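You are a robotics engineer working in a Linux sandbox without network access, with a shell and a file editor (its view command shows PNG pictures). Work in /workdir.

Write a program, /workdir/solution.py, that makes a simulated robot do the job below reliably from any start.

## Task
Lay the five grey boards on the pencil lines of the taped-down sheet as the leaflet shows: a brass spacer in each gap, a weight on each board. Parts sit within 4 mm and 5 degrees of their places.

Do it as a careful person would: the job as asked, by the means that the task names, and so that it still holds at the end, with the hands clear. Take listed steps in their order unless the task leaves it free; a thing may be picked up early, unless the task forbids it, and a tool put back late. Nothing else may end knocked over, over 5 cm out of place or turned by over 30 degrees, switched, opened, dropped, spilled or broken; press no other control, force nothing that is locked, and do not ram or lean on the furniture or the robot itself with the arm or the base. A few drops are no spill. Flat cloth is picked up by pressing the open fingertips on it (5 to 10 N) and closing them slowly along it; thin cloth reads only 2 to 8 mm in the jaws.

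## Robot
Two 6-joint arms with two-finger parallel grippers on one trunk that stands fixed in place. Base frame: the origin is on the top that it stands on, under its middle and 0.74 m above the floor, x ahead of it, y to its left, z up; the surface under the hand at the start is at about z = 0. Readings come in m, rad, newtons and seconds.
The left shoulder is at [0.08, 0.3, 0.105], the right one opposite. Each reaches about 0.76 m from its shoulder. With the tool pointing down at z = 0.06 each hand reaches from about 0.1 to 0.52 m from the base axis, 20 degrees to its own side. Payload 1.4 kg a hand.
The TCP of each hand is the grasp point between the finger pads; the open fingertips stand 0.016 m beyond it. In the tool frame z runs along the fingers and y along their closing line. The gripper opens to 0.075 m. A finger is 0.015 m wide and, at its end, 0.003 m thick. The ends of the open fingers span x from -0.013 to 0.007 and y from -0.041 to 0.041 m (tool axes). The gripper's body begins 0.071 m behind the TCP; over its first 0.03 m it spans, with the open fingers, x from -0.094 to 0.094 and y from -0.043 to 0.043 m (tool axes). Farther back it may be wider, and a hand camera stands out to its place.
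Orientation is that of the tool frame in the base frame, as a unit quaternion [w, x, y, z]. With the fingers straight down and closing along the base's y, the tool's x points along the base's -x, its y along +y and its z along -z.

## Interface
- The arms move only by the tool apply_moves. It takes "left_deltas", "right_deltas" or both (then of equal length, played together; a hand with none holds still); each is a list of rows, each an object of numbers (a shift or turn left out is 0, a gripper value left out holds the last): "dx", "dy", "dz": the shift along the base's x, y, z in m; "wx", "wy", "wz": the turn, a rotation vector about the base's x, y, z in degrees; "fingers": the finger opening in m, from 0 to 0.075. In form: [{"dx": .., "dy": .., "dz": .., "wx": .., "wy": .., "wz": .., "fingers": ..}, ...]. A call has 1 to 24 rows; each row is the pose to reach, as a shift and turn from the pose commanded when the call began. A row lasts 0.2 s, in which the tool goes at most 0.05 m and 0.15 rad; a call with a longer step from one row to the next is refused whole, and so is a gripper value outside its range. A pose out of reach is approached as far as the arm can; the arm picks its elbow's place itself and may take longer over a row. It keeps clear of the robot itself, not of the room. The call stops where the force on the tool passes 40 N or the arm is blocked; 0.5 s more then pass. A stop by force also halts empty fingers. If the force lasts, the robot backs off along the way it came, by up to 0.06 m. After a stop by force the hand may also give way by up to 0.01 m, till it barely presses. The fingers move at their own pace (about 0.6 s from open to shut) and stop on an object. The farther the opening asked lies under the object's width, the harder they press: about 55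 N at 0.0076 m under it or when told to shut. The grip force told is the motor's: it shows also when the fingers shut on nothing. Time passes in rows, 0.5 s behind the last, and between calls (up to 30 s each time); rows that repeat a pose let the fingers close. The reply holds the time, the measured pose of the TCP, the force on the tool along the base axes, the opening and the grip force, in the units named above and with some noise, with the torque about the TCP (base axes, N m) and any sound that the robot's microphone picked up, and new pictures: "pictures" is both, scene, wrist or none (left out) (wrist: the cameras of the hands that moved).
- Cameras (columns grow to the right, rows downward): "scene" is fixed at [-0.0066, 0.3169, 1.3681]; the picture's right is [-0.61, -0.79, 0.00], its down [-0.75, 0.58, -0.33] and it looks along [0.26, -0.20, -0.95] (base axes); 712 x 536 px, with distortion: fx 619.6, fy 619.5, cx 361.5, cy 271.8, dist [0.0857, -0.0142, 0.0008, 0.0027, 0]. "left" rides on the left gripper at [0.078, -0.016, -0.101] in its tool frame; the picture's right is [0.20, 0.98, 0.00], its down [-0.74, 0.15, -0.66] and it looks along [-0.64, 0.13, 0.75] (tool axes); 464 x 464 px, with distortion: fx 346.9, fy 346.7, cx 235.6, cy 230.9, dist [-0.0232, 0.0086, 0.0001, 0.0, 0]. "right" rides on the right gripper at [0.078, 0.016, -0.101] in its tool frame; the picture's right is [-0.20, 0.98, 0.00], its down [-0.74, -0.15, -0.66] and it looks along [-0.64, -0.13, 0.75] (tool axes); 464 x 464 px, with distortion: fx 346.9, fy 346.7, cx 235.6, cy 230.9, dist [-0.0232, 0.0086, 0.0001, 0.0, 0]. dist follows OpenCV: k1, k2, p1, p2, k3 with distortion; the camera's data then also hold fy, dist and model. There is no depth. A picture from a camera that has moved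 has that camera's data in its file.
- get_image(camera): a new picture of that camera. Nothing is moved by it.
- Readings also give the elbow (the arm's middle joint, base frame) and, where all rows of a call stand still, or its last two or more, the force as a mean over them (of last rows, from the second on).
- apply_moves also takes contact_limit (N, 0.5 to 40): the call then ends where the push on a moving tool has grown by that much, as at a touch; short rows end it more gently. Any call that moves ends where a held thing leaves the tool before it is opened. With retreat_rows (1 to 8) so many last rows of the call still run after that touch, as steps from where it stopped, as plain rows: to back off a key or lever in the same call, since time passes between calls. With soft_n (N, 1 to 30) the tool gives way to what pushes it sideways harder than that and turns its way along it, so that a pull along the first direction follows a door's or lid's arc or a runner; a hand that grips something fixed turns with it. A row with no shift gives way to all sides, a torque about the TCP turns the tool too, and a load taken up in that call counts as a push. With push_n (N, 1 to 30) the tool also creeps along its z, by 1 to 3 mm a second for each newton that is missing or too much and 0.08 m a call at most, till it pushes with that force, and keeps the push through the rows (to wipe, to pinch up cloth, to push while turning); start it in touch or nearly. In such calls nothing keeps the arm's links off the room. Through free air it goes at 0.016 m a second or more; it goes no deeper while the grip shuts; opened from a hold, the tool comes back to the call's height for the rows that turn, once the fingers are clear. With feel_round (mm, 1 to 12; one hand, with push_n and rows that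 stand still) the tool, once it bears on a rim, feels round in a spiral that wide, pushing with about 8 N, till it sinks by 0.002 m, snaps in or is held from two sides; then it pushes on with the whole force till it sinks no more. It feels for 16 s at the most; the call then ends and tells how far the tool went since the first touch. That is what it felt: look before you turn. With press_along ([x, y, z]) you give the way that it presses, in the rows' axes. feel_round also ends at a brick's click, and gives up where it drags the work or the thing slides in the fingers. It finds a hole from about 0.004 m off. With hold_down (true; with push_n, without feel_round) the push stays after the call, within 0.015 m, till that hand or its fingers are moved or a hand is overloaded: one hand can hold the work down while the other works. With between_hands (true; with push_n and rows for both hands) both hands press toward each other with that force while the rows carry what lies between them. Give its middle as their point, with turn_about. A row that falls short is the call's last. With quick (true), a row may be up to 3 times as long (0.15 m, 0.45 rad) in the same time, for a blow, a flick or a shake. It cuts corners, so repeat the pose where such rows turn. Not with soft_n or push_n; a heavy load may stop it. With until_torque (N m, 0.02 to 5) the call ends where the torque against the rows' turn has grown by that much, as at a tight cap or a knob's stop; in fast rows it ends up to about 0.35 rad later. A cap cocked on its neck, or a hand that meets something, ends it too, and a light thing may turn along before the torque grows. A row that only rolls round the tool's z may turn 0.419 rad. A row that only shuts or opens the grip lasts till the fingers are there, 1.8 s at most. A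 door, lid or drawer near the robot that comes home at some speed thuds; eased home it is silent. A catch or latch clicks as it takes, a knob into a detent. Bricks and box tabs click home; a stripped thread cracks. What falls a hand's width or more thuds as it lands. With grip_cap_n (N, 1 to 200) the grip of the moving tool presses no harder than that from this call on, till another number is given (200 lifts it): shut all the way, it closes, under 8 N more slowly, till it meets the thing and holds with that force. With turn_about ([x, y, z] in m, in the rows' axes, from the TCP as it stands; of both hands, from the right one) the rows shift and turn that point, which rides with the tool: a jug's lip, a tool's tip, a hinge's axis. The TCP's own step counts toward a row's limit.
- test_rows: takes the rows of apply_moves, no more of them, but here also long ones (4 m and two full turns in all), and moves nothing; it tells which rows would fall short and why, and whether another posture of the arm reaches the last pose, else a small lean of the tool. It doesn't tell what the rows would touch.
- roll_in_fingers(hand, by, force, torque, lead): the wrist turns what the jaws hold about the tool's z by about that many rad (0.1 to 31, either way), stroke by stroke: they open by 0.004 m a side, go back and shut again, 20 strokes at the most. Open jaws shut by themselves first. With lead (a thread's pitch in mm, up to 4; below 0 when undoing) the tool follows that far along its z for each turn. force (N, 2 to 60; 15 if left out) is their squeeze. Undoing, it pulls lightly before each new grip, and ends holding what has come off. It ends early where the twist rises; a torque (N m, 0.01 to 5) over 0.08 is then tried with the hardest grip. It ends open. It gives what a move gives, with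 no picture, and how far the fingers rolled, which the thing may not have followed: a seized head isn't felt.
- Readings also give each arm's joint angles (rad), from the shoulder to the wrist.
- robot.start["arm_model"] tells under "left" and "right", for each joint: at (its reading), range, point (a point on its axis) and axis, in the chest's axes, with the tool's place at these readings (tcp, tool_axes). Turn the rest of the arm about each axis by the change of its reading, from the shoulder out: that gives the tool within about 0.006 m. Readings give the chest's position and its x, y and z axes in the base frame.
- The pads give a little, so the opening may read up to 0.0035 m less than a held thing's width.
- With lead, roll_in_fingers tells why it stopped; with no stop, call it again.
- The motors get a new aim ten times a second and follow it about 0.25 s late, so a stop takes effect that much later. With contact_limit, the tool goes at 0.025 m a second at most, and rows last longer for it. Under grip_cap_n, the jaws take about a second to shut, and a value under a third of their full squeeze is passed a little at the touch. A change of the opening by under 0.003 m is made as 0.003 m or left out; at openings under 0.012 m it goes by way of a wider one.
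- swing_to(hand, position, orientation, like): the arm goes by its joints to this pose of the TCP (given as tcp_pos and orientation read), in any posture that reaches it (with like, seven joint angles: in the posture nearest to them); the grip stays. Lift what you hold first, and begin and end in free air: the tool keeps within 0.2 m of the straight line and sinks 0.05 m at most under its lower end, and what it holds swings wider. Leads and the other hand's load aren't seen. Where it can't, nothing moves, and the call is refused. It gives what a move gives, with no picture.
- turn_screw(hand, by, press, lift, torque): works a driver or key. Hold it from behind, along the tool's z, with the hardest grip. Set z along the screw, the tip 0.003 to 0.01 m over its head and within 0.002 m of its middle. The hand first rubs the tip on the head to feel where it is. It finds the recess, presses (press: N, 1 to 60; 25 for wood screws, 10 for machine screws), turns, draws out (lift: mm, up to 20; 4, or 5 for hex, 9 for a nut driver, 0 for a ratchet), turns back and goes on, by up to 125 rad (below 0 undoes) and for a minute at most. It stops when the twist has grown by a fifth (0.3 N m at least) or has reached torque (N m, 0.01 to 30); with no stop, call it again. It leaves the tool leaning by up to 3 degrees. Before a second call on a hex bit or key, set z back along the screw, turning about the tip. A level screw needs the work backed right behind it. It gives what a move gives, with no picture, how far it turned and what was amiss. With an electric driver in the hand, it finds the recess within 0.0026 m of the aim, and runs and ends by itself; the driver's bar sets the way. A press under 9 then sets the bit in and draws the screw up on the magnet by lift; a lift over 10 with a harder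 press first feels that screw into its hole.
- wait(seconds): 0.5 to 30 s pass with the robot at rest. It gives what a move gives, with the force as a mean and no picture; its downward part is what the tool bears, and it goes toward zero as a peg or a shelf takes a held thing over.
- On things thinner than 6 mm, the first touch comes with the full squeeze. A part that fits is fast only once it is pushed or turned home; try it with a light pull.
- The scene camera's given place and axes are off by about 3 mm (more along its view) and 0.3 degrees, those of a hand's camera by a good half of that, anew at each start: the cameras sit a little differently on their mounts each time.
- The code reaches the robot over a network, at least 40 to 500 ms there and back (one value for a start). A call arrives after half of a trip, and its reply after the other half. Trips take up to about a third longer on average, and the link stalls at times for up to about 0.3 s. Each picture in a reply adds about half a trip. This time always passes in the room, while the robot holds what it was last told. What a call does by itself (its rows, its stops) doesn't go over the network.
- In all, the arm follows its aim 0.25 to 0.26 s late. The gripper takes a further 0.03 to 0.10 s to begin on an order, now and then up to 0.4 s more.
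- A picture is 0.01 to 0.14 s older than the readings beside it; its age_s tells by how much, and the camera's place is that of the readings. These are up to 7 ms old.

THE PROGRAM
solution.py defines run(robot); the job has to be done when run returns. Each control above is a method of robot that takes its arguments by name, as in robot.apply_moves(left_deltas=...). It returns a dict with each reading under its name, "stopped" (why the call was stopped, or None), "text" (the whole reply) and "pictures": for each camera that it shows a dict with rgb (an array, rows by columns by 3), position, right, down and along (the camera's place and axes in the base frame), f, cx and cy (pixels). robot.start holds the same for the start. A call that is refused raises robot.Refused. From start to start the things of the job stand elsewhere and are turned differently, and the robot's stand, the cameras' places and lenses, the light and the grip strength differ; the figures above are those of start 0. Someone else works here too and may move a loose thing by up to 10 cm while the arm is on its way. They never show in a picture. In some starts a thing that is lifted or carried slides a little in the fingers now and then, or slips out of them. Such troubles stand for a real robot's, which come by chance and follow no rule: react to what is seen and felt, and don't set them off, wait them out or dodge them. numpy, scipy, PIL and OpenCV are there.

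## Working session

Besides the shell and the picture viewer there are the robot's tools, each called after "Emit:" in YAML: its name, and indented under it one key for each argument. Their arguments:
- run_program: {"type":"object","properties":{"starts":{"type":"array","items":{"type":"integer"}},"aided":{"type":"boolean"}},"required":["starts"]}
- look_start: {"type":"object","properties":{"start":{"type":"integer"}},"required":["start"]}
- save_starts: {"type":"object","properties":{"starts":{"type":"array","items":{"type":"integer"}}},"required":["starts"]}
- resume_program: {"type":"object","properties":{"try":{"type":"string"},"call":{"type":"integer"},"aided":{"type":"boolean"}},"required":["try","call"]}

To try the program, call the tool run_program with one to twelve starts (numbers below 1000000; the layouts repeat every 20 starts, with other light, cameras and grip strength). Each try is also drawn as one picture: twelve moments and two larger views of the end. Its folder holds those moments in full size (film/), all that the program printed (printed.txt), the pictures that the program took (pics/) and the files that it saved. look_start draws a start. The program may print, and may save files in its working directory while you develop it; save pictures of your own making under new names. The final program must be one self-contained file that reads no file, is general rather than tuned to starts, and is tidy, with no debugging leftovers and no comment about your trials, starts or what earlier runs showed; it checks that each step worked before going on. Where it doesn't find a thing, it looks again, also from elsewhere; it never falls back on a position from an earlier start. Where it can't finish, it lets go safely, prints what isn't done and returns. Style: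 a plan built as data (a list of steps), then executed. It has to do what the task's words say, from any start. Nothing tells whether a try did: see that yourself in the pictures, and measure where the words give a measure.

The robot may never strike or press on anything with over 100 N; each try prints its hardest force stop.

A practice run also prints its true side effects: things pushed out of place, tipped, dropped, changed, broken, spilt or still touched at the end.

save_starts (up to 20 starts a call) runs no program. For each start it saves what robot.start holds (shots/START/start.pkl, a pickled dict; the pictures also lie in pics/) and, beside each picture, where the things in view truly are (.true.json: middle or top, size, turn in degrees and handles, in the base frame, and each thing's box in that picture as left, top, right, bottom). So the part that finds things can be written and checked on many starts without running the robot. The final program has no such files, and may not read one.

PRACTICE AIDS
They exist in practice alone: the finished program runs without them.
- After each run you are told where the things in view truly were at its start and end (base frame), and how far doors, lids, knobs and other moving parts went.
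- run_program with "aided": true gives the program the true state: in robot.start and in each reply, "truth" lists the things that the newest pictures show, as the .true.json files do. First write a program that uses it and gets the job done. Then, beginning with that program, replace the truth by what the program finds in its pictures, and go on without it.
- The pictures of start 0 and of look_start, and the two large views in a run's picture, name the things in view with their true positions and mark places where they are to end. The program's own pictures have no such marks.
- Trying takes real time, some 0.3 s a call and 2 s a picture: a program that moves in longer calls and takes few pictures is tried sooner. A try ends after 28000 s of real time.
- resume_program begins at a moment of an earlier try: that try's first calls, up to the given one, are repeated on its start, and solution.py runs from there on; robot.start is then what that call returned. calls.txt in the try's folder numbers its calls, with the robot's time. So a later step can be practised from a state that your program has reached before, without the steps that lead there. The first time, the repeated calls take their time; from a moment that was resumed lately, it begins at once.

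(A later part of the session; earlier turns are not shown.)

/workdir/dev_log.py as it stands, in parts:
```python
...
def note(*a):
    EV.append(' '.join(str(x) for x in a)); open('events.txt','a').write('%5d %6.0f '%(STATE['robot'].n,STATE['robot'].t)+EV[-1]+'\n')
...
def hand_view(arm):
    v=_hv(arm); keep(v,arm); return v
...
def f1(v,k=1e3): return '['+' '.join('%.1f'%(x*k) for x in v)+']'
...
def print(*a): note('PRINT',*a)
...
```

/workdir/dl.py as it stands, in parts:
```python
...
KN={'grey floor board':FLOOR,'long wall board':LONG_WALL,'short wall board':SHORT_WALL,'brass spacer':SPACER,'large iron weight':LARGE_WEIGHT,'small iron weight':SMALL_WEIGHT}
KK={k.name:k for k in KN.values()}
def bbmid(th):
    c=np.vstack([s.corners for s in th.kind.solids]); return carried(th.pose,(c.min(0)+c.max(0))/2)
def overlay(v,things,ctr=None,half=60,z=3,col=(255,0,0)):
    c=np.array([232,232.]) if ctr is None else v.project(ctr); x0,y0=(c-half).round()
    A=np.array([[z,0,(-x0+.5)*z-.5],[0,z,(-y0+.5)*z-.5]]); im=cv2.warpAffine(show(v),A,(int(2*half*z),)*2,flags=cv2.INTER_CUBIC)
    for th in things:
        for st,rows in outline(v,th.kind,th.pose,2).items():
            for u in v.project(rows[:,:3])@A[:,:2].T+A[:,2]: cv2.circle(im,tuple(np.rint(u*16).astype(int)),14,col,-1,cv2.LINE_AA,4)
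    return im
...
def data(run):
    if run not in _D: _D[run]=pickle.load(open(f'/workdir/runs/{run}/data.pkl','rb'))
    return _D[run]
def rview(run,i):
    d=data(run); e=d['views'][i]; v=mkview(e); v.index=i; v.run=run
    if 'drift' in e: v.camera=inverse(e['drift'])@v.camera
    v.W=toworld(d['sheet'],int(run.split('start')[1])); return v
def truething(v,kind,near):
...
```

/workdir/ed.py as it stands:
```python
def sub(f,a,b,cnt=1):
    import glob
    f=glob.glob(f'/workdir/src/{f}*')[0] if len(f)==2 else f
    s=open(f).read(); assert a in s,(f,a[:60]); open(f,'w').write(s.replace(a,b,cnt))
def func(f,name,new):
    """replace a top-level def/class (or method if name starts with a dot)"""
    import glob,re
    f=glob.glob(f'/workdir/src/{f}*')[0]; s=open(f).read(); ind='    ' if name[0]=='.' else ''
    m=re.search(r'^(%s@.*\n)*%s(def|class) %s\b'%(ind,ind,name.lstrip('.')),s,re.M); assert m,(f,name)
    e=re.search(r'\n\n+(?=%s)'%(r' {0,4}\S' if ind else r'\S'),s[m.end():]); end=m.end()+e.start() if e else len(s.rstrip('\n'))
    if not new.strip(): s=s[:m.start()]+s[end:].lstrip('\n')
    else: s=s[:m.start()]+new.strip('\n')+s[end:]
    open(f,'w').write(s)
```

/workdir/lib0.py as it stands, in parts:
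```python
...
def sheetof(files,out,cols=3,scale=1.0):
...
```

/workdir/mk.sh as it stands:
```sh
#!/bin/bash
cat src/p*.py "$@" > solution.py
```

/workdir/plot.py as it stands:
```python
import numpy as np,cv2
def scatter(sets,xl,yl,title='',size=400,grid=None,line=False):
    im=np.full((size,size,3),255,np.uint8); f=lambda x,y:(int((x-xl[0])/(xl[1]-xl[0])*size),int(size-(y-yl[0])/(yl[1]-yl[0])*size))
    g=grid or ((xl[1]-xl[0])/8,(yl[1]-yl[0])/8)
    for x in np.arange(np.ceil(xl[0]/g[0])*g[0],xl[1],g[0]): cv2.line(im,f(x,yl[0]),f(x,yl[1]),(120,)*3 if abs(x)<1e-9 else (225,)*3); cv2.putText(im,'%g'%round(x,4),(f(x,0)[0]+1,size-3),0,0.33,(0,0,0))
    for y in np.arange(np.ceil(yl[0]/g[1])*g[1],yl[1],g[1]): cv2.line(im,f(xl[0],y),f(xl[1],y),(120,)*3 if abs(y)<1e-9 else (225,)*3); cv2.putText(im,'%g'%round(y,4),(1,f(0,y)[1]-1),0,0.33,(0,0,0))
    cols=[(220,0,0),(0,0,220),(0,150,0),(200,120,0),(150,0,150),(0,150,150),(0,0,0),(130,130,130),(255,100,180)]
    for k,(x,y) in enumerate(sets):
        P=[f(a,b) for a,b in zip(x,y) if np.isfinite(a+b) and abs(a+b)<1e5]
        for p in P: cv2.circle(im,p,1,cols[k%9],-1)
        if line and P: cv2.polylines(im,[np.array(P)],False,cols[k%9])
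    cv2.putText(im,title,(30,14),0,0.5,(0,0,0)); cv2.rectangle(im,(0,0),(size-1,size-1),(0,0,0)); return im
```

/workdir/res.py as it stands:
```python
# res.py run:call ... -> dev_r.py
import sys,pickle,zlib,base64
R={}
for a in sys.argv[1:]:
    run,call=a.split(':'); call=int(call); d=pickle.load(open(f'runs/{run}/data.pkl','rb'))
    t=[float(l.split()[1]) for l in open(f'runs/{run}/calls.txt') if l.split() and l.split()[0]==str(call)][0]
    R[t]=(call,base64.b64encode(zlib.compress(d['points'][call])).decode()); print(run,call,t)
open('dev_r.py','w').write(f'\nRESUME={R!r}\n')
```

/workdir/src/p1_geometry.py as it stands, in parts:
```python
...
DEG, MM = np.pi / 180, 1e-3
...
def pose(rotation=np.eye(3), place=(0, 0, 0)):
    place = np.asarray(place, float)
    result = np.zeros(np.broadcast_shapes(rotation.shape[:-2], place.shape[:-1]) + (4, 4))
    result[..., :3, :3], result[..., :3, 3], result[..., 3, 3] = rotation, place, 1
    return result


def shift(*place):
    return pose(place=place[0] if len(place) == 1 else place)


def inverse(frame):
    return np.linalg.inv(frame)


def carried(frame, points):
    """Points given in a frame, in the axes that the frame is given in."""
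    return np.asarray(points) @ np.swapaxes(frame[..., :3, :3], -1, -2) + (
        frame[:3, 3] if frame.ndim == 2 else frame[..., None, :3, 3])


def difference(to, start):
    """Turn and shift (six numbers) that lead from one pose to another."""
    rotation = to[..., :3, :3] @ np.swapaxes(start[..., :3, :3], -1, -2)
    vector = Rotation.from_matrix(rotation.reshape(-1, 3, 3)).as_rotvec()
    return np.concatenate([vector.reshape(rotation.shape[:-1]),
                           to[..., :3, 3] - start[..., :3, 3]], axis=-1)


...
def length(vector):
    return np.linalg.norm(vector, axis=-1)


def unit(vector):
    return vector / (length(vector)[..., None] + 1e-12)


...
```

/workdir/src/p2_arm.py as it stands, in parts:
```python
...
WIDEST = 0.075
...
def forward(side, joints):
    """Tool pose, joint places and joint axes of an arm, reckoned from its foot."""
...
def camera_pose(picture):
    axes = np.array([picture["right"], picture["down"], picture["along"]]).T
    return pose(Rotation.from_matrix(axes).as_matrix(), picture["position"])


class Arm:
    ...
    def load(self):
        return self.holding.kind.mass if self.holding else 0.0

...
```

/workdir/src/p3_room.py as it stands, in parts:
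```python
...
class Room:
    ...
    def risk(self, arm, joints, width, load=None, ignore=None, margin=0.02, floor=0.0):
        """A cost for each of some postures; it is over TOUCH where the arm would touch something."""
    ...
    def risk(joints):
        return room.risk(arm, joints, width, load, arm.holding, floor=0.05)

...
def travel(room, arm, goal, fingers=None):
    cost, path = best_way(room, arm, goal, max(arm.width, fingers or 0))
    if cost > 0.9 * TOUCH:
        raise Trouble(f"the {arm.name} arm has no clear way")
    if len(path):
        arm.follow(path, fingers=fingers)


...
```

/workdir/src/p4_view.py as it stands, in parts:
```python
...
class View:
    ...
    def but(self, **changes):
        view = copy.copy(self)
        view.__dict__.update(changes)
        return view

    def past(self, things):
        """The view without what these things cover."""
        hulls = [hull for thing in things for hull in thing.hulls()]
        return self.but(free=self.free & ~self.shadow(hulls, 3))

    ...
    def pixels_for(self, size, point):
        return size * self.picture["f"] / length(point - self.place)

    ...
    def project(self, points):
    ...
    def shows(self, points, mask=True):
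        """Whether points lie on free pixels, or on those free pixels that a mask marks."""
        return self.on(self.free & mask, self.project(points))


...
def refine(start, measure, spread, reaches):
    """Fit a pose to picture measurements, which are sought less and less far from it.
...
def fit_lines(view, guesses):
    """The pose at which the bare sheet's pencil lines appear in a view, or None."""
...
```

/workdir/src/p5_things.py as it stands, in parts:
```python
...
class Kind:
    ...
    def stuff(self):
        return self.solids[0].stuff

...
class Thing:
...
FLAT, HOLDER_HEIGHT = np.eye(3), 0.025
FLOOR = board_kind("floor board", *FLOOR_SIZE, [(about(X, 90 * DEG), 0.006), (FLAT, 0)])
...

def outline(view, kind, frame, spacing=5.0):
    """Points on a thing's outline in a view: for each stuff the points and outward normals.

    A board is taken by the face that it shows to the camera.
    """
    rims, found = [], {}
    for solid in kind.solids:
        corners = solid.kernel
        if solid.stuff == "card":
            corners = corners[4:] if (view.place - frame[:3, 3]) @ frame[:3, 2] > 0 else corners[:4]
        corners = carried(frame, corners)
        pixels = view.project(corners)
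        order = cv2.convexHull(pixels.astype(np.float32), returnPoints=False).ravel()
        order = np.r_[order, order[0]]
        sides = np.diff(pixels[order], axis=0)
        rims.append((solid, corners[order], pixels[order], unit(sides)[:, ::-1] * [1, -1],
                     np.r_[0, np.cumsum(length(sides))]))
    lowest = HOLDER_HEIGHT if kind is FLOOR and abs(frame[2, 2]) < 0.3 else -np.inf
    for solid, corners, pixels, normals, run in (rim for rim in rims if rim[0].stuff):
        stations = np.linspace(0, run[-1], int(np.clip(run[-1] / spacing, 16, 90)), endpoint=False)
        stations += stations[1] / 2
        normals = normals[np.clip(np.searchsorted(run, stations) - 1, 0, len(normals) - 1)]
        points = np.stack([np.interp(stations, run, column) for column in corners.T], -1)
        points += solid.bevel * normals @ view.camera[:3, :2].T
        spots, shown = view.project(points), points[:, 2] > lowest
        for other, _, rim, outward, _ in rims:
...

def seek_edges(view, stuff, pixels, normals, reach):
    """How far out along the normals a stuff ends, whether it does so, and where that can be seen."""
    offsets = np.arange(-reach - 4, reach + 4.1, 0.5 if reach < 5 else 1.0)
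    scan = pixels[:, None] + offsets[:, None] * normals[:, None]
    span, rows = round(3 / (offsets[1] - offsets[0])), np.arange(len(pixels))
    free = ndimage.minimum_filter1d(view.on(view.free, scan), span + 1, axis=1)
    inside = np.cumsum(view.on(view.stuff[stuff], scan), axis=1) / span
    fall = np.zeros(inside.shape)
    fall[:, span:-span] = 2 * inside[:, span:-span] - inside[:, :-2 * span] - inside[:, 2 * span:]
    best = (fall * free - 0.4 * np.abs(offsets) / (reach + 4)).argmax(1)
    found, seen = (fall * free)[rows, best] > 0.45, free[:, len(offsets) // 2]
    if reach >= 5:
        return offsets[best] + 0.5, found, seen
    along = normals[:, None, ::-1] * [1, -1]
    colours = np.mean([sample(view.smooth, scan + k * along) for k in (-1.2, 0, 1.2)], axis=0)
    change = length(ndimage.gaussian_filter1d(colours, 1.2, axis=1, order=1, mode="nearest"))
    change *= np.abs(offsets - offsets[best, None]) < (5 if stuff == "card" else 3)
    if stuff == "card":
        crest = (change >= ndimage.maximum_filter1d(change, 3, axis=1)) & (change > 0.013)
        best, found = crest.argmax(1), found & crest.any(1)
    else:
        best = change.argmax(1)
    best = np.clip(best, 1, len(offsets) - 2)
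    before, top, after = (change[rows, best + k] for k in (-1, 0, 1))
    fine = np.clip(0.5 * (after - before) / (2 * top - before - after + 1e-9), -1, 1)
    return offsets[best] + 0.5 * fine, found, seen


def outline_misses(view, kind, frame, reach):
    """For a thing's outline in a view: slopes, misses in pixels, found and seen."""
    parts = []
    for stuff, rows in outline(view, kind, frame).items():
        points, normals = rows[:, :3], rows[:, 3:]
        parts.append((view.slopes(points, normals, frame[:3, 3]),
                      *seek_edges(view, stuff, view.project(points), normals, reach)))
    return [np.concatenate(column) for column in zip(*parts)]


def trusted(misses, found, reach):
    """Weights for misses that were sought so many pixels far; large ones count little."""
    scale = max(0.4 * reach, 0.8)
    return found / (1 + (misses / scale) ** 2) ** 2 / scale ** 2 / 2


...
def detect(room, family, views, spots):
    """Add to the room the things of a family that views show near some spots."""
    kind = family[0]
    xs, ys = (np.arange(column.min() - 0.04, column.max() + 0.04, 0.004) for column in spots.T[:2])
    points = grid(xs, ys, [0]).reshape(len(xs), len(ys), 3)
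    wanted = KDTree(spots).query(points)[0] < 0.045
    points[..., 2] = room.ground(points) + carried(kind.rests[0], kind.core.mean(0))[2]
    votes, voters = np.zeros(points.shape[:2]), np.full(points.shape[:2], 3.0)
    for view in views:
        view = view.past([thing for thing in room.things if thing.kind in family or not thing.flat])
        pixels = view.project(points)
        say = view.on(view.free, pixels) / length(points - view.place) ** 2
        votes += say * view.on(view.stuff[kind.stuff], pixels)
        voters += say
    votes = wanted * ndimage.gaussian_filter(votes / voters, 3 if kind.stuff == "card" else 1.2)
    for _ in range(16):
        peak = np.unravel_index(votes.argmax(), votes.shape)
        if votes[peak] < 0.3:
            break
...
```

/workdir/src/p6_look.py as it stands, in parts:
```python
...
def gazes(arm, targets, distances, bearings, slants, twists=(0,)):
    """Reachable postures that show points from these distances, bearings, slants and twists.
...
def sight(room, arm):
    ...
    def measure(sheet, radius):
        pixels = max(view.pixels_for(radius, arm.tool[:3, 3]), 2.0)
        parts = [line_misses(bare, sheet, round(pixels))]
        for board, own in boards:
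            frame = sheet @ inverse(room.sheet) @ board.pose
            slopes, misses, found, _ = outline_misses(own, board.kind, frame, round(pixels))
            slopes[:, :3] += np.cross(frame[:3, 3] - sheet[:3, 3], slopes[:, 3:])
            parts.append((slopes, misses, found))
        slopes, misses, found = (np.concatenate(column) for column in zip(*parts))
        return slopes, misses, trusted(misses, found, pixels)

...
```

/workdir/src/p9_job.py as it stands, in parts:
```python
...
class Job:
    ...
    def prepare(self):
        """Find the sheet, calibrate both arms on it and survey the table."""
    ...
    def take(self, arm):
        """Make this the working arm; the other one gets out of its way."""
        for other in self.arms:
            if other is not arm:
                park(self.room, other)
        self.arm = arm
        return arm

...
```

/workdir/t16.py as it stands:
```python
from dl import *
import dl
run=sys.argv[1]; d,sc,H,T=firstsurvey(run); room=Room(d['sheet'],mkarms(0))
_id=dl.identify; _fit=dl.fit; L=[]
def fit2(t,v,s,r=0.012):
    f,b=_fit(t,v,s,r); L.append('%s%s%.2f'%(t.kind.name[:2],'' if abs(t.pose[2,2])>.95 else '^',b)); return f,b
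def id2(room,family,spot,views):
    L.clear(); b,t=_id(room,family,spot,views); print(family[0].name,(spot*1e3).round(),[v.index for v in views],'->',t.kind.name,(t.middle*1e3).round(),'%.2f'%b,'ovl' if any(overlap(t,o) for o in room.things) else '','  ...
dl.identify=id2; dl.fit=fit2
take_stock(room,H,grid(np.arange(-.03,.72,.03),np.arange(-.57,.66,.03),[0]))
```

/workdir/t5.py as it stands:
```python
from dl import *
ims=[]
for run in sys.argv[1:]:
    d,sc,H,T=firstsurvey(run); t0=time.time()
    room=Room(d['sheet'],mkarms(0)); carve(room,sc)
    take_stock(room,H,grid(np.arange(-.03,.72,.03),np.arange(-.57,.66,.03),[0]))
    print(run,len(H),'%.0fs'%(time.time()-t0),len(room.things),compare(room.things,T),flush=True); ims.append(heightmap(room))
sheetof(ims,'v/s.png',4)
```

```bash
cd /workdir && python t16.py 013_start10 2>&1 | grep -E "^(floor|long)" | cut -c1-250 | head; cat > t24.py <<'E'
from dl import *
ims=[]
for a in sys.argv[1:]:
    run,i=a.split(':'); i=int(i); v=rview(run,i)
    T=[t for t in v.e['truth'] if t['name']=='grey floor board']
    th=truething(v,FLOOR,carried(v.W,T[0]['centre']))
    im=overlay(v,[th],None,232,1); 
    m=np.zeros_like(im); 
    for s,c in dict(card=(200,200,200),wood=(150,80,0),brass=(255,255,0),iron=(0,160,0),table=(0,0,160)).items(): m[v.stuff[s]]=c
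    ims+= [cv2.resize(x,(380,380),interpolation=cv2.INTER_AREA) for x in (im,m)]
sheetof(ims,'v/a.png',4)
E
python t24.py 013_start10:45 013_start10:46 013_start10:51 013_start10:52 013_start0:54 013_start0:55
```

```text
long wall [482. 242.  21.] [27, 22, 25] -> long wall [471. 243.  21.] 0.87  
long wall [310. 242.  21.] [23, 28, 22] -> short wall [323. 243.  21.] 0.92  
long wall [322. 330.  21.] [25, 22, 28] -> short wall [327. 331.  21.] 0.92  
long wall [ 554. -370.   21.] [34, 31, 30] -> short wall [ 542. -359.   22.] 0.27  lo0.25 lo0.06 lo0.12 lo0.13 sh0.27 sh0.19 sh0.24 sh0.06 lo0.26 sh0.26
long wall [462. 334.  21.] [23, 25, 22] -> long wall [473. 335.  22.] 0.92  
long wall [ 542. -326.   21.] [31, 34, 42] -> long wall [ 540. -354.   22.] 0.28  lo0.28 lo0.28 lo0.08 lo0.15 sh0.09 sh0.27 sh0.19 sh0.19 lo0.29 sh0.26
long wall [ 598. -386.   21.] [34, 30, 37] -> long wall [ 582. -381.   22.] 0.34  lo0.24 lo0.34 lo0.28 lo0.27 sh0.29 sh0.23 sh0.26 sh0.25 lo0.33 sh0.29
long wall [ 586. -314.   21.] [31, 34, 42] -> long wall [ 541. -354.   22.] 0.28  lo0.28 lo0.27 lo0.16 lo0.08 sh0.28 sh0.27 sh0.21 sh0.21 lo0.28 sh0.28
long wall [ 358. -538.   21.] [37, 40, 42] -> short wall [ 386. -528.   23.] 0.17  lo0.12 lo0.06 lo0.12 lo0.10 sh0.16 sh0.17 sh0.14 sh0.08 lo0.18 sh0.20
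long wall [-70. -74.  21.] [44] -> long wall [-105.  -58.   21.] 0.20  lo0.11 lo0.09 lo0.09 lo0.04 sh0.12 sh0.15 sh0.07 sh0.07 lo0.23 sh0.22
```

View /workdir/v/a.png

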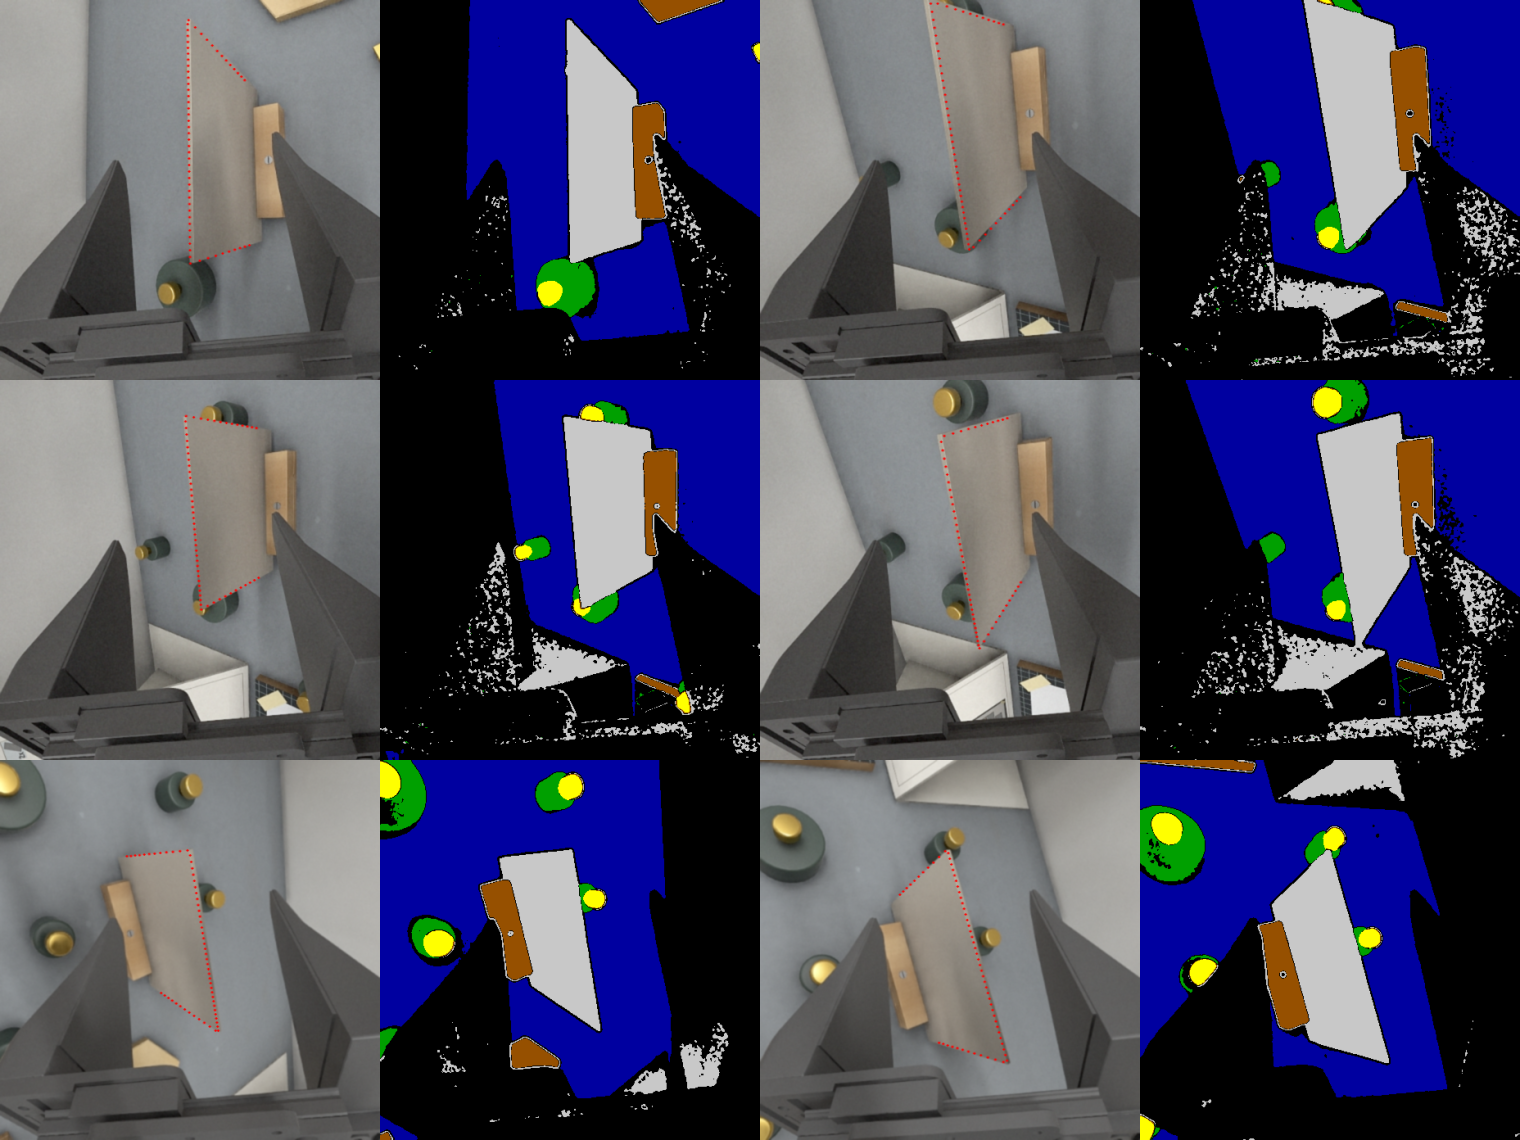

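```bash
cd /workdir && cp -r src old/src_0103a && cat > e1.py <<'E'
from ed import *
# silhouettes for standing boards, pivots for fits
sub('p5','''def outline(view, kind, frame, spacing=5.0):
    """Points on a thing's outline in a view: for each stuff the points and outward normals.

    A board is taken by the face that it shows to the camera.
    """
    rims, found = [], {}
    for solid in kind.solids:
        corners = solid.kernel
        if solid.stuff == "card":
''','''def by_face(kind, frame):
    """Whether a thing is known by the face that it shows: lying boards are, as their rims are dim."""
    return kind.stuff == "card" and abs(frame[2, 2]) > 0.3


def outline(view, kind, frame, spacing=5.0):
    """Points on a thing's outline in a view: for each stuff the points and outward normals."""
    rims, found = [], {}
    for solid in kind.solids:
        corners = solid.kernel
        if by_face(kind, frame):
''')
sub('p5','lowest = HOLDER_HEIGHT if kind is FLOOR and abs(frame[2, 2]) < 0.3 else -np.inf','lowest = HOLDER_HEIGHT if kind is FLOOR and not by_face(kind, frame) else -np.inf')
sub('p5','def seek_edges(view, stuff, pixels, normals, reach):','def seek_edges(view, stuff, pixels, normals, reach, innermost):')
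sub('p5','''< (5 if stuff == "card" else 3)
    if stuff == "card":''','''< (5 if innermost else 3)
    if innermost:''')
func('p5','outline_misses','''
def outline_misses(view, kind, frame, reach, pivot):
    """For a thing's outline in a view: slopes, misses in pixels, found and seen."""
    parts = []
    for stuff, rows in outline(view, kind, frame).items():
        points, normals = rows[:, :3], rows[:, 3:]
        edges = seek_edges(view, stuff, view.project(points), normals, reach, by_face(kind, frame))
        parts.append((view.slopes(points, normals, pivot), *edges))
    return [np.concatenate(column) for column in zip(*parts)]
''')
func('p5','fit','''
def fit(thing, views, spread, reach=0.012, pivot=None):
    """Where a thing's outline fits views best, and the share of it that they bear out.

    It is sought up to `reach` away, and each view may be shifted by about its doubt.
    """
    start = shift(thing.pose[:3, 3] if pivot is None else pivot)
    body = inverse(start) @ thing.pose

    def misses_in(frame, radius, offsets):
        for view, offset in zip(views, np.reshape(offsets, (-1, 3))):
            pixels, moved = max(view.pixels_for(radius, frame[:3, 3]), 2.0), shift(offset) @ frame
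            yield pixels, *outline_misses(view, thing.kind, moved @ body, round(pixels), moved[:3, 3])

    def measure(frame, radius, *offsets):
        parts = []
        for own, result in zip(np.eye(len(views)), misses_in(frame, radius, offsets)):
            pixels, slopes, misses, found, _ = result
            parts.append((np.hstack([slopes, np.kron(own, slopes[:, 3:])]), misses,
                          trusted(misses, found, pixels)))
        return [np.concatenate(column) for column in zip(*parts)]

    radii = [reach * share for share in (1, 1, 0.7, 0.5, 0.3, 0.2, 0.1)] + [0, 0]
    doubts = np.repeat([view.doubt for view in views], 3)
    frame, offsets = refine(start, measure, np.r_[spread, doubts], radii)
    borne, in_sight = 0, 0.1
    for view, (_, _, misses, found, seen) in zip(views, misses_in(frame, 0, offsets)):
        scale = 0.9 + view.pixels_for(0.5 * MM, frame[:3, 3])
        borne += (found * seen * np.exp(-(misses / scale) ** 2 / 2)).mean()
        in_sight += seen.mean()
    return frame @ body, borne / in_sight
''')
sub('p6','''            slopes, misses, found, _ = outline_misses(own, board.kind, frame, round(pixels))
            slopes[:, :3] += np.cross(frame[:3, 3] - sheet[:3, 3], slopes[:, 3:])
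            parts.append((slopes, misses, found))
''','''            parts.append(outline_misses(own, board.kind, frame, round(pixels), sheet[:3, 3])[:3])
''')
sub('p5','view = view.past([thing for thing in room.things if thing.kind in family or not thing.flat])','''view = view.past([thing for thing in room.things
                          if thing.kind.stuff == kind.stuff or not thing.flat])''')
E
python e1.py && python t21.py 2>&1 | cut -c1-200 | head -30; python t5.py 013_start10 013_start0 2>&1 | cut -c1-300 | head
```

```text
013_start10 [171, 172] long wall no truth 0.30286628518261666
013_start10 [254, 255] long wall no truth 0.27568858252866735
013_start10 [303, 304] long wall no truth 0.11605304254980313
013_start18 [54, 55] floor board no truth 0.885787726037575
013_start18 [56, 57] floor board no truth 0.9083853704653785
013_start18 [66, 67] floor board no truth 0.9198283850171507
013_start18 [68, 69] large weight no truth 0.8903048807637307
013_start0 [48, 49] floor board no truth 0.03953440452001623
floor board on       n17 old 0.87 new 0.87 min 0.78  mean [ 0.2   0.2   0.23  0.21 -0.11] sd [0.38 0.38 0.28 0.14 0.25]
floor board^ off     n6 old 0.51 new 0.88 min 0.81  mean [-0.1  -0.59  0.07 -0.15  0.  ] sd [0.29 0.93 0.64 0.06 0.  ]
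floor board^ on      n4 old 0.93 new 0.93 min 0.87  mean [  -0.27    0.11    0.26 -179.68    0.  ] sd [0.2  0.58 0.32 0.14 0.  ]
large weight off     n5 old 0.75 new 0.87 min 0.49  mean [-0.01  0.34 -0.82  0.33  0.  ] sd [0.64 0.53 0.49 0.16 0.  ]
large weight on      n8 old 0.75 new 0.80 min 0.77  mean [ 0.56  0.31 -0.38  0.24  0.  ] sd [0.44 0.24 0.34 0.08 0.  ]
long wall off        n7 old 0.93 new 0.93 min 0.88  mean [-0.23  0.03  0.33  0.15 -0.1 ] sd [0.42 0.77 0.42 0.06 0.29]
long wall on         n17 old 0.84 new 0.83 min 0.70  mean [ 0.66  0.37 -0.04  0.47 -0.18] sd [0.85 0.31 0.62 0.26 0.27]
short wall off       n6 old 0.95 new 0.95 min 0.93  mean [ 0.2   0.07  0.77  0.21 -0.01] sd [0.35 0.81 0.18 0.19 0.34]
short wall on        n6 old 0.84 new 0.84 min 0.79  mean [-0.01  0.46  0.75  0.59  0.  ] sd [0.45 0.35 0.48 0.17 0.21]
small weight off     n4 old 0.80 new 0.84 min 0.83  mean [ 0.03 -0.09 -0.08  0.58  0.  ] sd [0.58 0.4  0.51 0.34 0.  ]
small weight on      n6 old 0.62 new 0.72 min 0.56  mean [ 0.65  0.41 -0.57  0.61  0.  ] sd [0.74 0.81 0.56 0.39 0.  ]
spacer off           n8 old 0.73 new 0.85 min 0.76  mean [ 0.4   0.35 -0.59  0.7   0.22] sd [1.54 0.84 2.51 0.95 0.56]
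spacer on            n28 old 0.77 new 0.84 min 0.62  mean [0.06 0.44 0.1  0.74 0.03] sd [0.56 1.12 1.14 0.86 0.47]
('spacer off', '013_start0', 100) [ 0.75  0.77  2.65 -0.05 -4.   -0.54  0.4 ]
('large weight off', '013_start10', 63) [ 0.4   0.51  0.53  0.12 -0.39  0.15  0.  ]
('large weight off', '013_start10', 69) [ 0.47  0.49  0.18 -0.26 -1.03  0.24  0.  ]
('spacer off', '013_start3', 148) [ 0.75  0.76  3.32  1.17 -4.89 -0.69 -0.6 ]
('small weight on', '013_start3', 193) [ 0.62  0.58  1.54  0.41 -1.59  0.98  0.  ]
('small weight on', '013_start3', 197) [ 0.58  0.56  1.11 -0.35 -0.8   1.3   0.  ]
013_start10 23 22s 15 small weight [-1.8 -3.8  2.2] 0 0; EXTRA floor board [ 535. -333.   60.]
013_start0 25 20s 13 MISS small iron weight [0.589, -0.29, 0.022]
```

```bash
cd /workdir && grep -n "by_face" src/*.py | head -8; cat > t24.py <<'E'
# t24.py run:view ... true outline (red) + logged fit (cyan) + masks, zoomed
from dl import *
ims=[]
for a in sys.argv[1:]:
    run,i=a.split(':'); i=int(i); v=rview(run,i); F=[f for f in data(run)['fits'] if i in f[2]][0]
    k=KK[F[1]]; got=Thing(k,F[4]); th=truething(v,k,bbmid(got)) or got
    half=int(np.clip(v.pixels_for(0.6*max(k.solids[0].size+k.solids[-1].size)+0.015,th.middle),60,232)); z=380/2/half
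    im=overlay(v,[th],th.middle,half,z)
    m=np.zeros((464,464,3),np.float32)
    for s,c in dict(card=(200,200,200),wood=(150,80,0),brass=(255,255,0),iron=(0,160,0),table=(0,0,160)).items(): m[v.stuff[s]]=np.array(c)/255
    m[~v.free]*=0.4
    ims+=[cv2.resize(x,(380,380)) for x in (im,overlay(v.but(smooth=m),[th],th.middle,half,z))]
sheetof(ims,'v/a.png',4)
E
python t24.py 013_start10:63 013_start10:64 013_start0:100 013_start0:101 013_start3:148 013_start3:149
```

```text
src/p5_things.py:83:def by_face(kind, frame):
src/p5_things.py:93:        if by_face(kind, frame):
src/p5_things.py:102:    lowest = HOLDER_HEIGHT if kind is FLOOR and not by_face(kind, frame) else -np.inf
src/p5_things.py:151:        edges = seek_edges(view, stuff, view.project(points), normals, reach, by_face(kind, frame))
```

View /workdir/v/a.png

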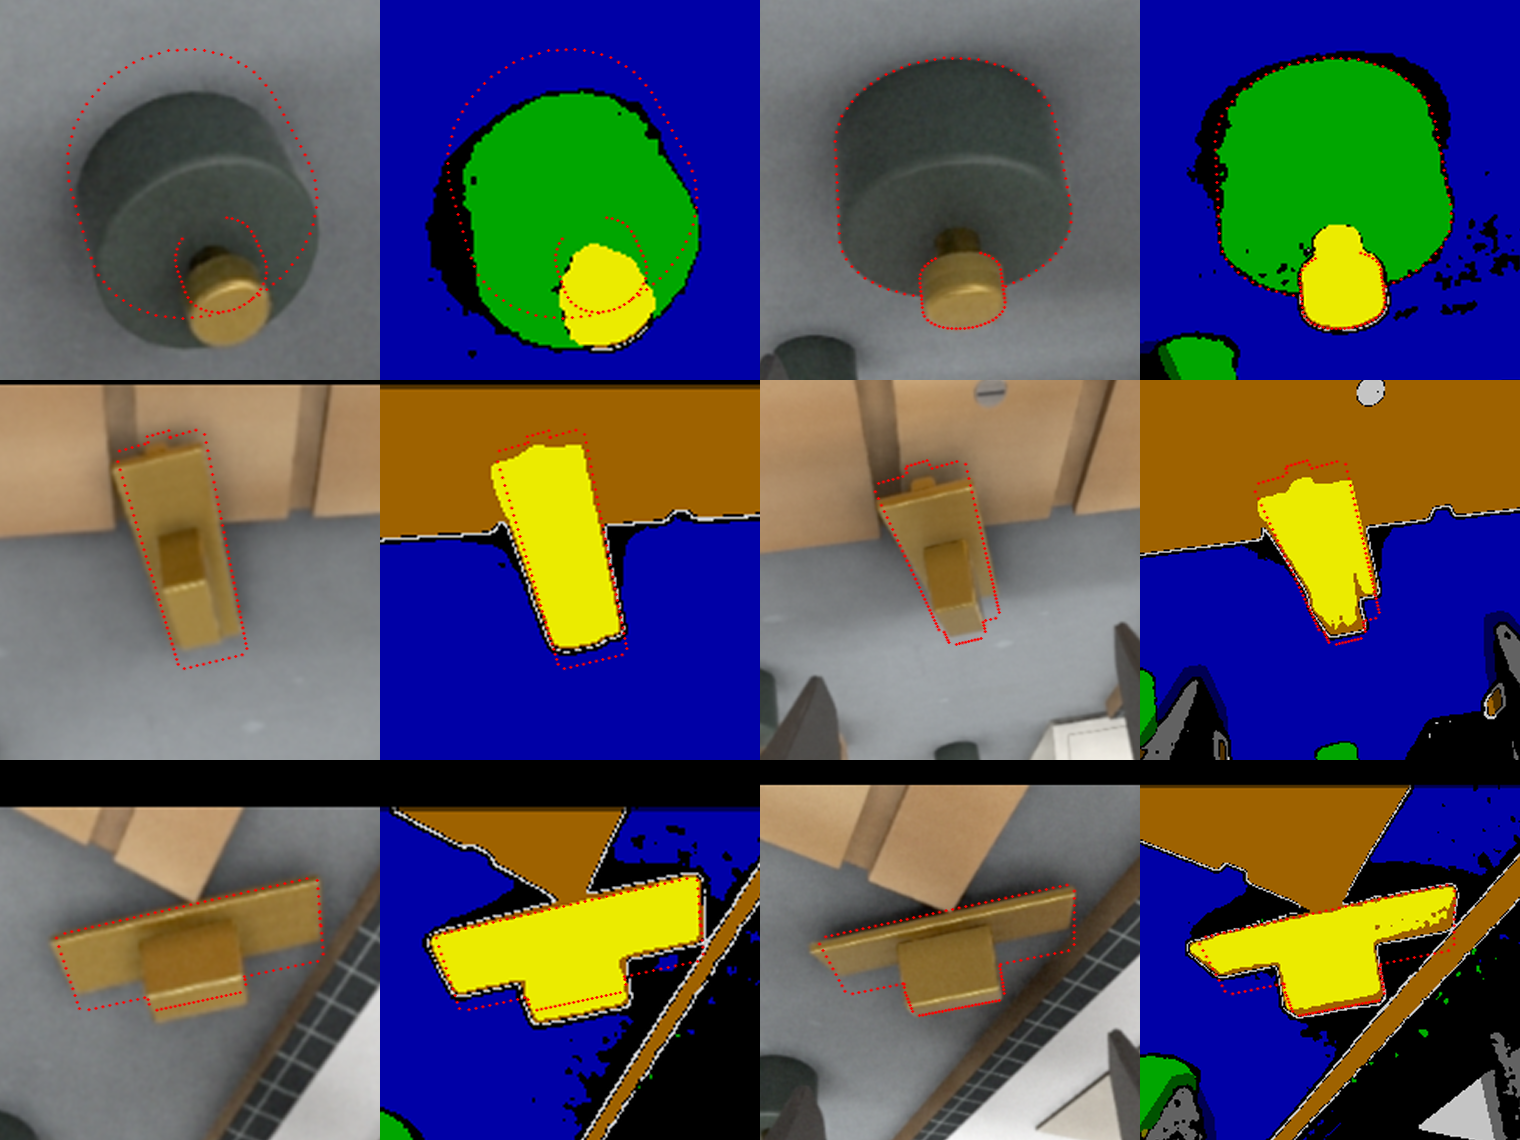

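```bash
cd /workdir && cat > t25.py <<'E'
from dl import *
for run in sys.argv[1:]:
    d=data(run); rows=[]
    for i,e in enumerate(d['views']):
        if 'drift' in e and abs(e['drift']-np.eye(4)).max()>0:
            p=e['tool'][:3,3]; s=(carried(e['drift'],p)-p)*1e3; r=length(difference(e['drift'],np.eye(4))[:3])/DEG
            rows.append((i,*s,r,abs(carried(inverse(d['sheet']),p)[:2]).max()*1e3,e['name']=='left'))
    A=np.array(rows); print(run,len(A),'mean L',A[A[:,6]==1,1:5].mean(0),'sd',A[A[:,6]==1,1:5].std(0),'R',A[A[:,6]==0,1:5].mean(0),A[A[:,6]==0,1:5].std(0))
    print(A[(length(A[:,1:4])>3)|(A[:,4]>1)][:8].round(1))
E
python t25.py 013_start10 013_start0 013_start3 013_start18 | head -50
```

```text
013_start10 30 mean L [-0.02  0.49  0.16  0.15] sd [0.45 0.39 0.49 0.05] R [-0.76 -0.84 -0.77  0.27] [0.43 0.79 0.67 0.09]
[[77.  -1.4 -2.3 -1.7  0.4 11.3  0. ]]
013_start0 68 mean L [-0.03 -0.1  -0.15  0.18] sd [0.48 0.65 0.5  0.12] R [-0.29 -0.09 -0.58  0.22] [0.74 0.51 0.63 0.12]
[]
013_start3 125 mean L [-0.43 -0.32 -0.2   0.2 ] sd [0.58 0.73 0.57 0.1 ] R [-0.33 -0.25 -1.23  0.31] [0.87 0.67 0.81 0.11]
[[137.    0.   -1.1  -2.9   0.4 108.5   1. ]]
013_start18 48 mean L [-0.24 -0.18  0.73  0.18] sd [0.59 0.62 0.49 0.09] R [-0.21 -0.19 -0.68  0.19] [0.6  0.63 0.94 0.09]
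[[110.   -0.1  -0.2  -3.1   0.1  35.2   0. ]]
```

```bash
cd /workdir && cat > t26.py <<'E'
from dl import *
for run in sys.argv[1:]:
    d=data(run); rows=[]
    for i,e in enumerate(d['views']):
        if e['name']=='scene': continue
        side=1 if e['name']=='left' else -1
        nom=shift(0.06,0.3*side,0)@forward(side,e['joints'])[0]@d[e['name']]['mount']
        dd=difference(camera_pose(e['picture']),nom); rows.append((i,length(dd[3:])*1e3,length(dd[:3])/DEG,np.abs(e['aim']-e['joints']).max()/DEG,e['picture'].get('age_s',-1)))
    A=np.array(rows); print(run,len(A),'pct',np.percentile(A[:,1],[50,90,99,100]),np.percentile(A[:,2],[50,90,99,100]),np.percentile(A[:,3],[50,90,99,100]))
    print(A[np.argsort(-A[:,1]-2*A[:,2])[:4]].round(2))
    if 'start10' in run: print(A[(A[:,0]>=62)&(A[:,0]<=64)|(A[:,0]==69)|(A[:,0]==70)].round(2)); print([(d['views'][i]['joints']/DEG).round(1) for i in (63,64,69,70,75,76)]); print({k:v for k,v in d['views'][63]['picture'].items() if k!='rgb'}.keys()); print(d['right']['errors'][0]/DEG)
E
python t26.py 013_start10 013_start3 | head -50
```

```text
013_start10 298 pct [0.51 1.09 1.71 3.27] [0.14 0.25 0.45 0.92] [0.62 1.25 2.11 2.81]
[[160.     3.27   0.57   1.01   0.05]
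 [ 36.     2.45   0.92   0.66   0.03]
 [215.     2.21   0.25   2.03   0.04]
 [107.     1.69   0.48   0.77   0.03]]
[[62.    1.08  0.23  0.75  0.04]
 [63.    0.31  0.15  2.11  0.04]
 [64.    1.49  0.17  0.65  0.02]
 [69.    0.32  0.15  0.41  0.03]
 [70.    0.68  0.24  1.06  0.03]]
[array([ 0.5, 47.9, 37.4, 73. , 75.9, -3.1]), array([ 6.5, 33.9, 74.5, 37.6, 88.6, -2.1]), array([ 0.1, 49.2, 35.1, 73.8, 75.5, -3.7]), array([ 6.2, 34. , 73.8, 38. , 88.2, -2.6]), array([  2.5,  31.6,  60.5,  58.8,  80.3, -13.7]), array([  4.1,  27.2,  88.2,  23. ,  81. , -12. ])]
dict_keys(['position', 'right', 'down', 'along', 'f', 'cx', 'cy', 'fy', 'dist', 'model', 'age_s'])
[ 0.2  -0.08  0.13  3.43  0.96  1.5 ]
013_start3 208 pct [0.51 1.   1.59 1.96] [0.13 0.2  0.3  0.42] [0.58 1.03 1.83 3.3 ]
[[137.     1.36   0.42   0.54   0.03]
 [168.     1.96   0.07   0.63   0.05]
 [ 26.     1.66   0.17   0.56   0.04]
 [140.     1.6    0.14   0.58   0.04]]
```

```bash
cd /workdir && cat > t27.py <<'E'
from dl import *
ims=[]
for a in sys.argv[1:]:
    run,i=a.split(':'); i=int(i); v=rview(run,i)
    T=[truething(v,KN[t['name']],carried(v.W,t['centre'])) for t in v.e['truth'] if t['name'] in KN]
    ims.append(overlay(v,T,None,232,1)); print(i,v.place*1e3,v.e['tool'][:3,3]*1e3,[t['centre'] for t in v.e['truth'] if 'large' in t['name']])
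sheetof(ims,'v/a.png',3)
s=pickle.load(open('shots/10/start.pkl','rb')); print(s['left_orientation'],s['left_tcp_pos'],s['pictures']['left']['right'],s['pictures']['left']['position'], s['left_joint angles'])
E
python t27.py 013_start10:63 013_start10:69 013_start10:70
```

```text
63 [ 457.23 -274.7   192.4 ] [ 563.12 -263.64  118.77] [[0.586, -0.241, 0.022]]
69 [ 460.63 -279.58  191.3 ] [ 566.79 -268.01  118.15] [[0.586, -0.241, 0.022]]
70 [ 455.58 -250.51  119.94] [ 575.32 -250.13   70.79] [[0.586, -0.241, 0.022]]
[-0.009, -0.001, 1.0, -0.002] [0.3957, 0.2967, 0.1115] [-0.2   0.98 -0.  ] [0.32 0.28 0.21] [0.007, 0.436, 0.0, 1.346, 1.375, 1.567, 0.009]
```

View /workdir/v/a.png

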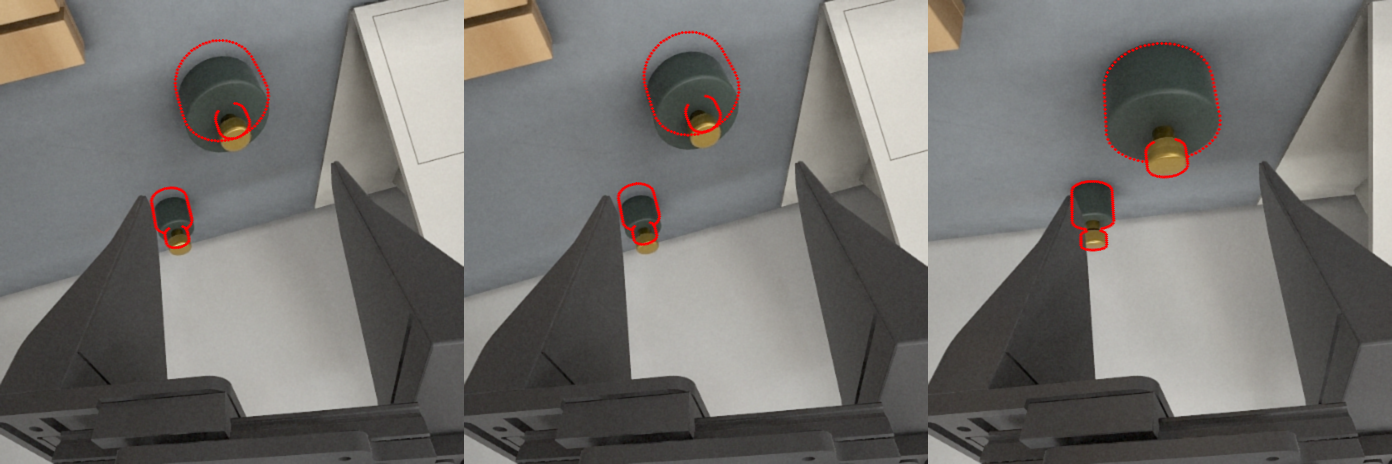

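```bash
cd /workdir && cat > t28.py <<'E'
from dl import *
from multiprocessing import Pool
def job(run):
    d=data(run); out=[]
    for i,e in enumerate(d['views'][:140]):
        if e['name']=='scene' or e['tag'] not in('look_round','locate') or not e['truth']: continue
        if e['tag']=='locate' and abs(e['drift']-np.eye(4)).max()>0: continue
        v=rview(run,i); v.doubt=1e-5; R=[]
        for t in e['truth']:
            if t['name'] in KN and t['tilt']<1 and KN[t['name']].stuff!='brass' and 'floor' not in t['name']:
                th=truething(v,KN[t['name']],carried(v.W,t['centre']))
                if v.shows(carried(th.pose,th.kind.core)).mean()<0.95: continue
                f,b=fit(th,[v],[1e-4]*3+[0.02]*3,0.02)
                if b>0.7:
                    s=f[:3,3]-th.pose[:3,3]; ray=unit(th.middle-v.place); R.append(length(s-ray*(s@ray))*1e3)
        if R: out.append((int(run.split('start')[1]),i,e['name']=='left',np.median(R),len(R),*(e['joints']/DEG)))
    return out
if __name__=='__main__':
    A=np.array(sum(Pool(2).map(job,sys.argv[1:]),[])); np.set_printoptions(precision=1)
    print(len(A),np.percentile(A[:,3],[50,75,90,97])); print(A[np.argsort(-A[:,3])[:14]]); print('lowest elbow'); print(A[np.argsort(A[:,7])[:14]])
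E
python t28.py 013_start10 013_start0 013_start3 013_start18 012_start10 012_start0 012_start3 012_start18| head -50
```

```text
179 [1.1 1.6 2.3 5.7]
[[ 10.   69.    0.    9.3   2.    0.1  49.2  35.1  73.8  75.5  -3.7]
 [ 10.   63.    0.    7.7   1.    0.5  47.9  37.4  73.   75.9  -3.1]
 [ 10.   72.    0.    7.5   1.    7.3  49.   37.3  78.2  87.5  -8.6]
 [ 10.   74.    0.    7.3   1.   -6.   49.1  39.3  59.1  64.5 -39.3]
 [ 10.   36.    0.    6.2   1.   98.8 -43.1 118.7  82.5 106.9  43.8]
 [ 10.   71.    0.    5.9   2.    9.9  47.3  40.6  79.5  95.6  38.6]
 [ 10.   66.    0.    5.3   1.    2.5  46.3  42.9  77.7  82.3 -37.1]
 [ 10.   49.    0.    4.1   1.    6.   40.3  46.2  69.5 105.1  36.9]
 [ 10.  120.    0.    3.6   1.   47.5  37.5  51.7  63.8 118.6  49.2]
 [ 10.   31.    0.    3.1   1.  -12.2  17.3  66.5  81.4  92.1  14.9]
 [ 10.  110.    1.    3.    1.    9.1  24.8  71.3  73.9  90.6  14.9]
 [  3.   43.    0.    2.9   2.   37.1 -38.3 118.7  80.5  74.8 -37.9]
 [ 10.  121.    0.    2.8   1.  -17.7  20.9  61.4  82.4  90.7   6. ]
 [ 10.  139.    0.    2.7   1.  -15.4  15.5  83.2  80.3  88.6   8.7]]
lowest elbow
[[ 10.   69.    0.    9.3   2.    0.1  49.2  35.1  73.8  75.5  -3.7]
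 [ 10.   72.    0.    7.5   1.    7.3  49.   37.3  78.2  87.5  -8.6]
 [ 10.   63.    0.    7.7   1.    0.5  47.9  37.4  73.   75.9  -3.1]
 [  0.   47.    0.    0.9   2.   34.9  40.6  38.   80.3 105.6  44.9]
 [ 10.   74.    0.    7.3   1.   -6.   49.1  39.3  59.1  64.5 -39.3]
 [ 10.   71.    0.    5.9   2.    9.9  47.3  40.6  79.5  95.6  38.6]
 [ 10.   66.    0.    5.3   1.    2.5  46.3  42.9  77.7  82.3 -37.1]
 [ 10.   98.    0.    2.    1.   42.8  42.7  43.1  63.8 116.4  43. ]
 [  3.   42.    0.    0.9   3.   40.9  36.4  44.3  79.8 107.3  40.1]
 [ 10.   49.    0.    4.1   1.    6.   40.3  46.2  69.5 105.1  36.9]
 [ 10.   32.    0.    0.8   1.    5.8  33.7  48.8  77.4  69.3 -51.8]
 [ 10.   65.    0.    1.9   2.    9.5  42.2  49.3  73.2  90.6   8.6]
 [ 10.   68.    0.    1.9   1.   -8.5  42.7  50.4  55.4  62.8 -42.3]
 [ 18.   32.    0.    1.7   1.   11.3  32.9  51.1  78.7  69.2 -50.3]]
```

```bash
cd /workdir && python res.py 013_start10:103 && cat > dev_x.py <<'E'

def _x(robot):
    job=Job(robot); job.prepare(); room=job.room; out=[]
    for arm in job.arms[::-1]:
        job.take(arm)
        J=gazes(arm,[room.sheet[:3,3]+[a,b,0] for a in(-.05,0,.05) for b in(-.05,0,.05)],(0.2,0.25,0.3,0.36),range(-90,91,15),range(-10,50,8),range(-30,31,30))
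        J=J[room.risk(arm,J,WIDEST,margin=0.04)<2]
        for q in (70,55,48,42,38,34,30,26,22):
            k=np.argmin(np.abs(J[:,2]-q*DEG)*3+np.abs(J[:,1]-50*DEG)); travel(room,arm,J[k]); rr=robot.last
            v=hand_view(arm); seen=fit_lines(v,[room.sheet]+[shift(a,b,c)@room.sheet for a in(-.01,.01) for b in (-.01,.01) for c in(-.01,.01)])
            if seen is None: note('none',f1(arm.joints,1/DEG)); continue
            cam=room.sheet@inverse(seen)@v.camera; d=difference(cam,v.camera)
            note(arm.name,f1(arm.joints,1/DEG),f1(np.array(rr[arm.name+'_joint angles']),1/DEG),f1(d[3:]),f1(d[:3],1/DEG))
_run=_x
E
./mk.sh dev_log.py dev_r.py dev_x.py
```

```text
013_start10 103 238.2
```

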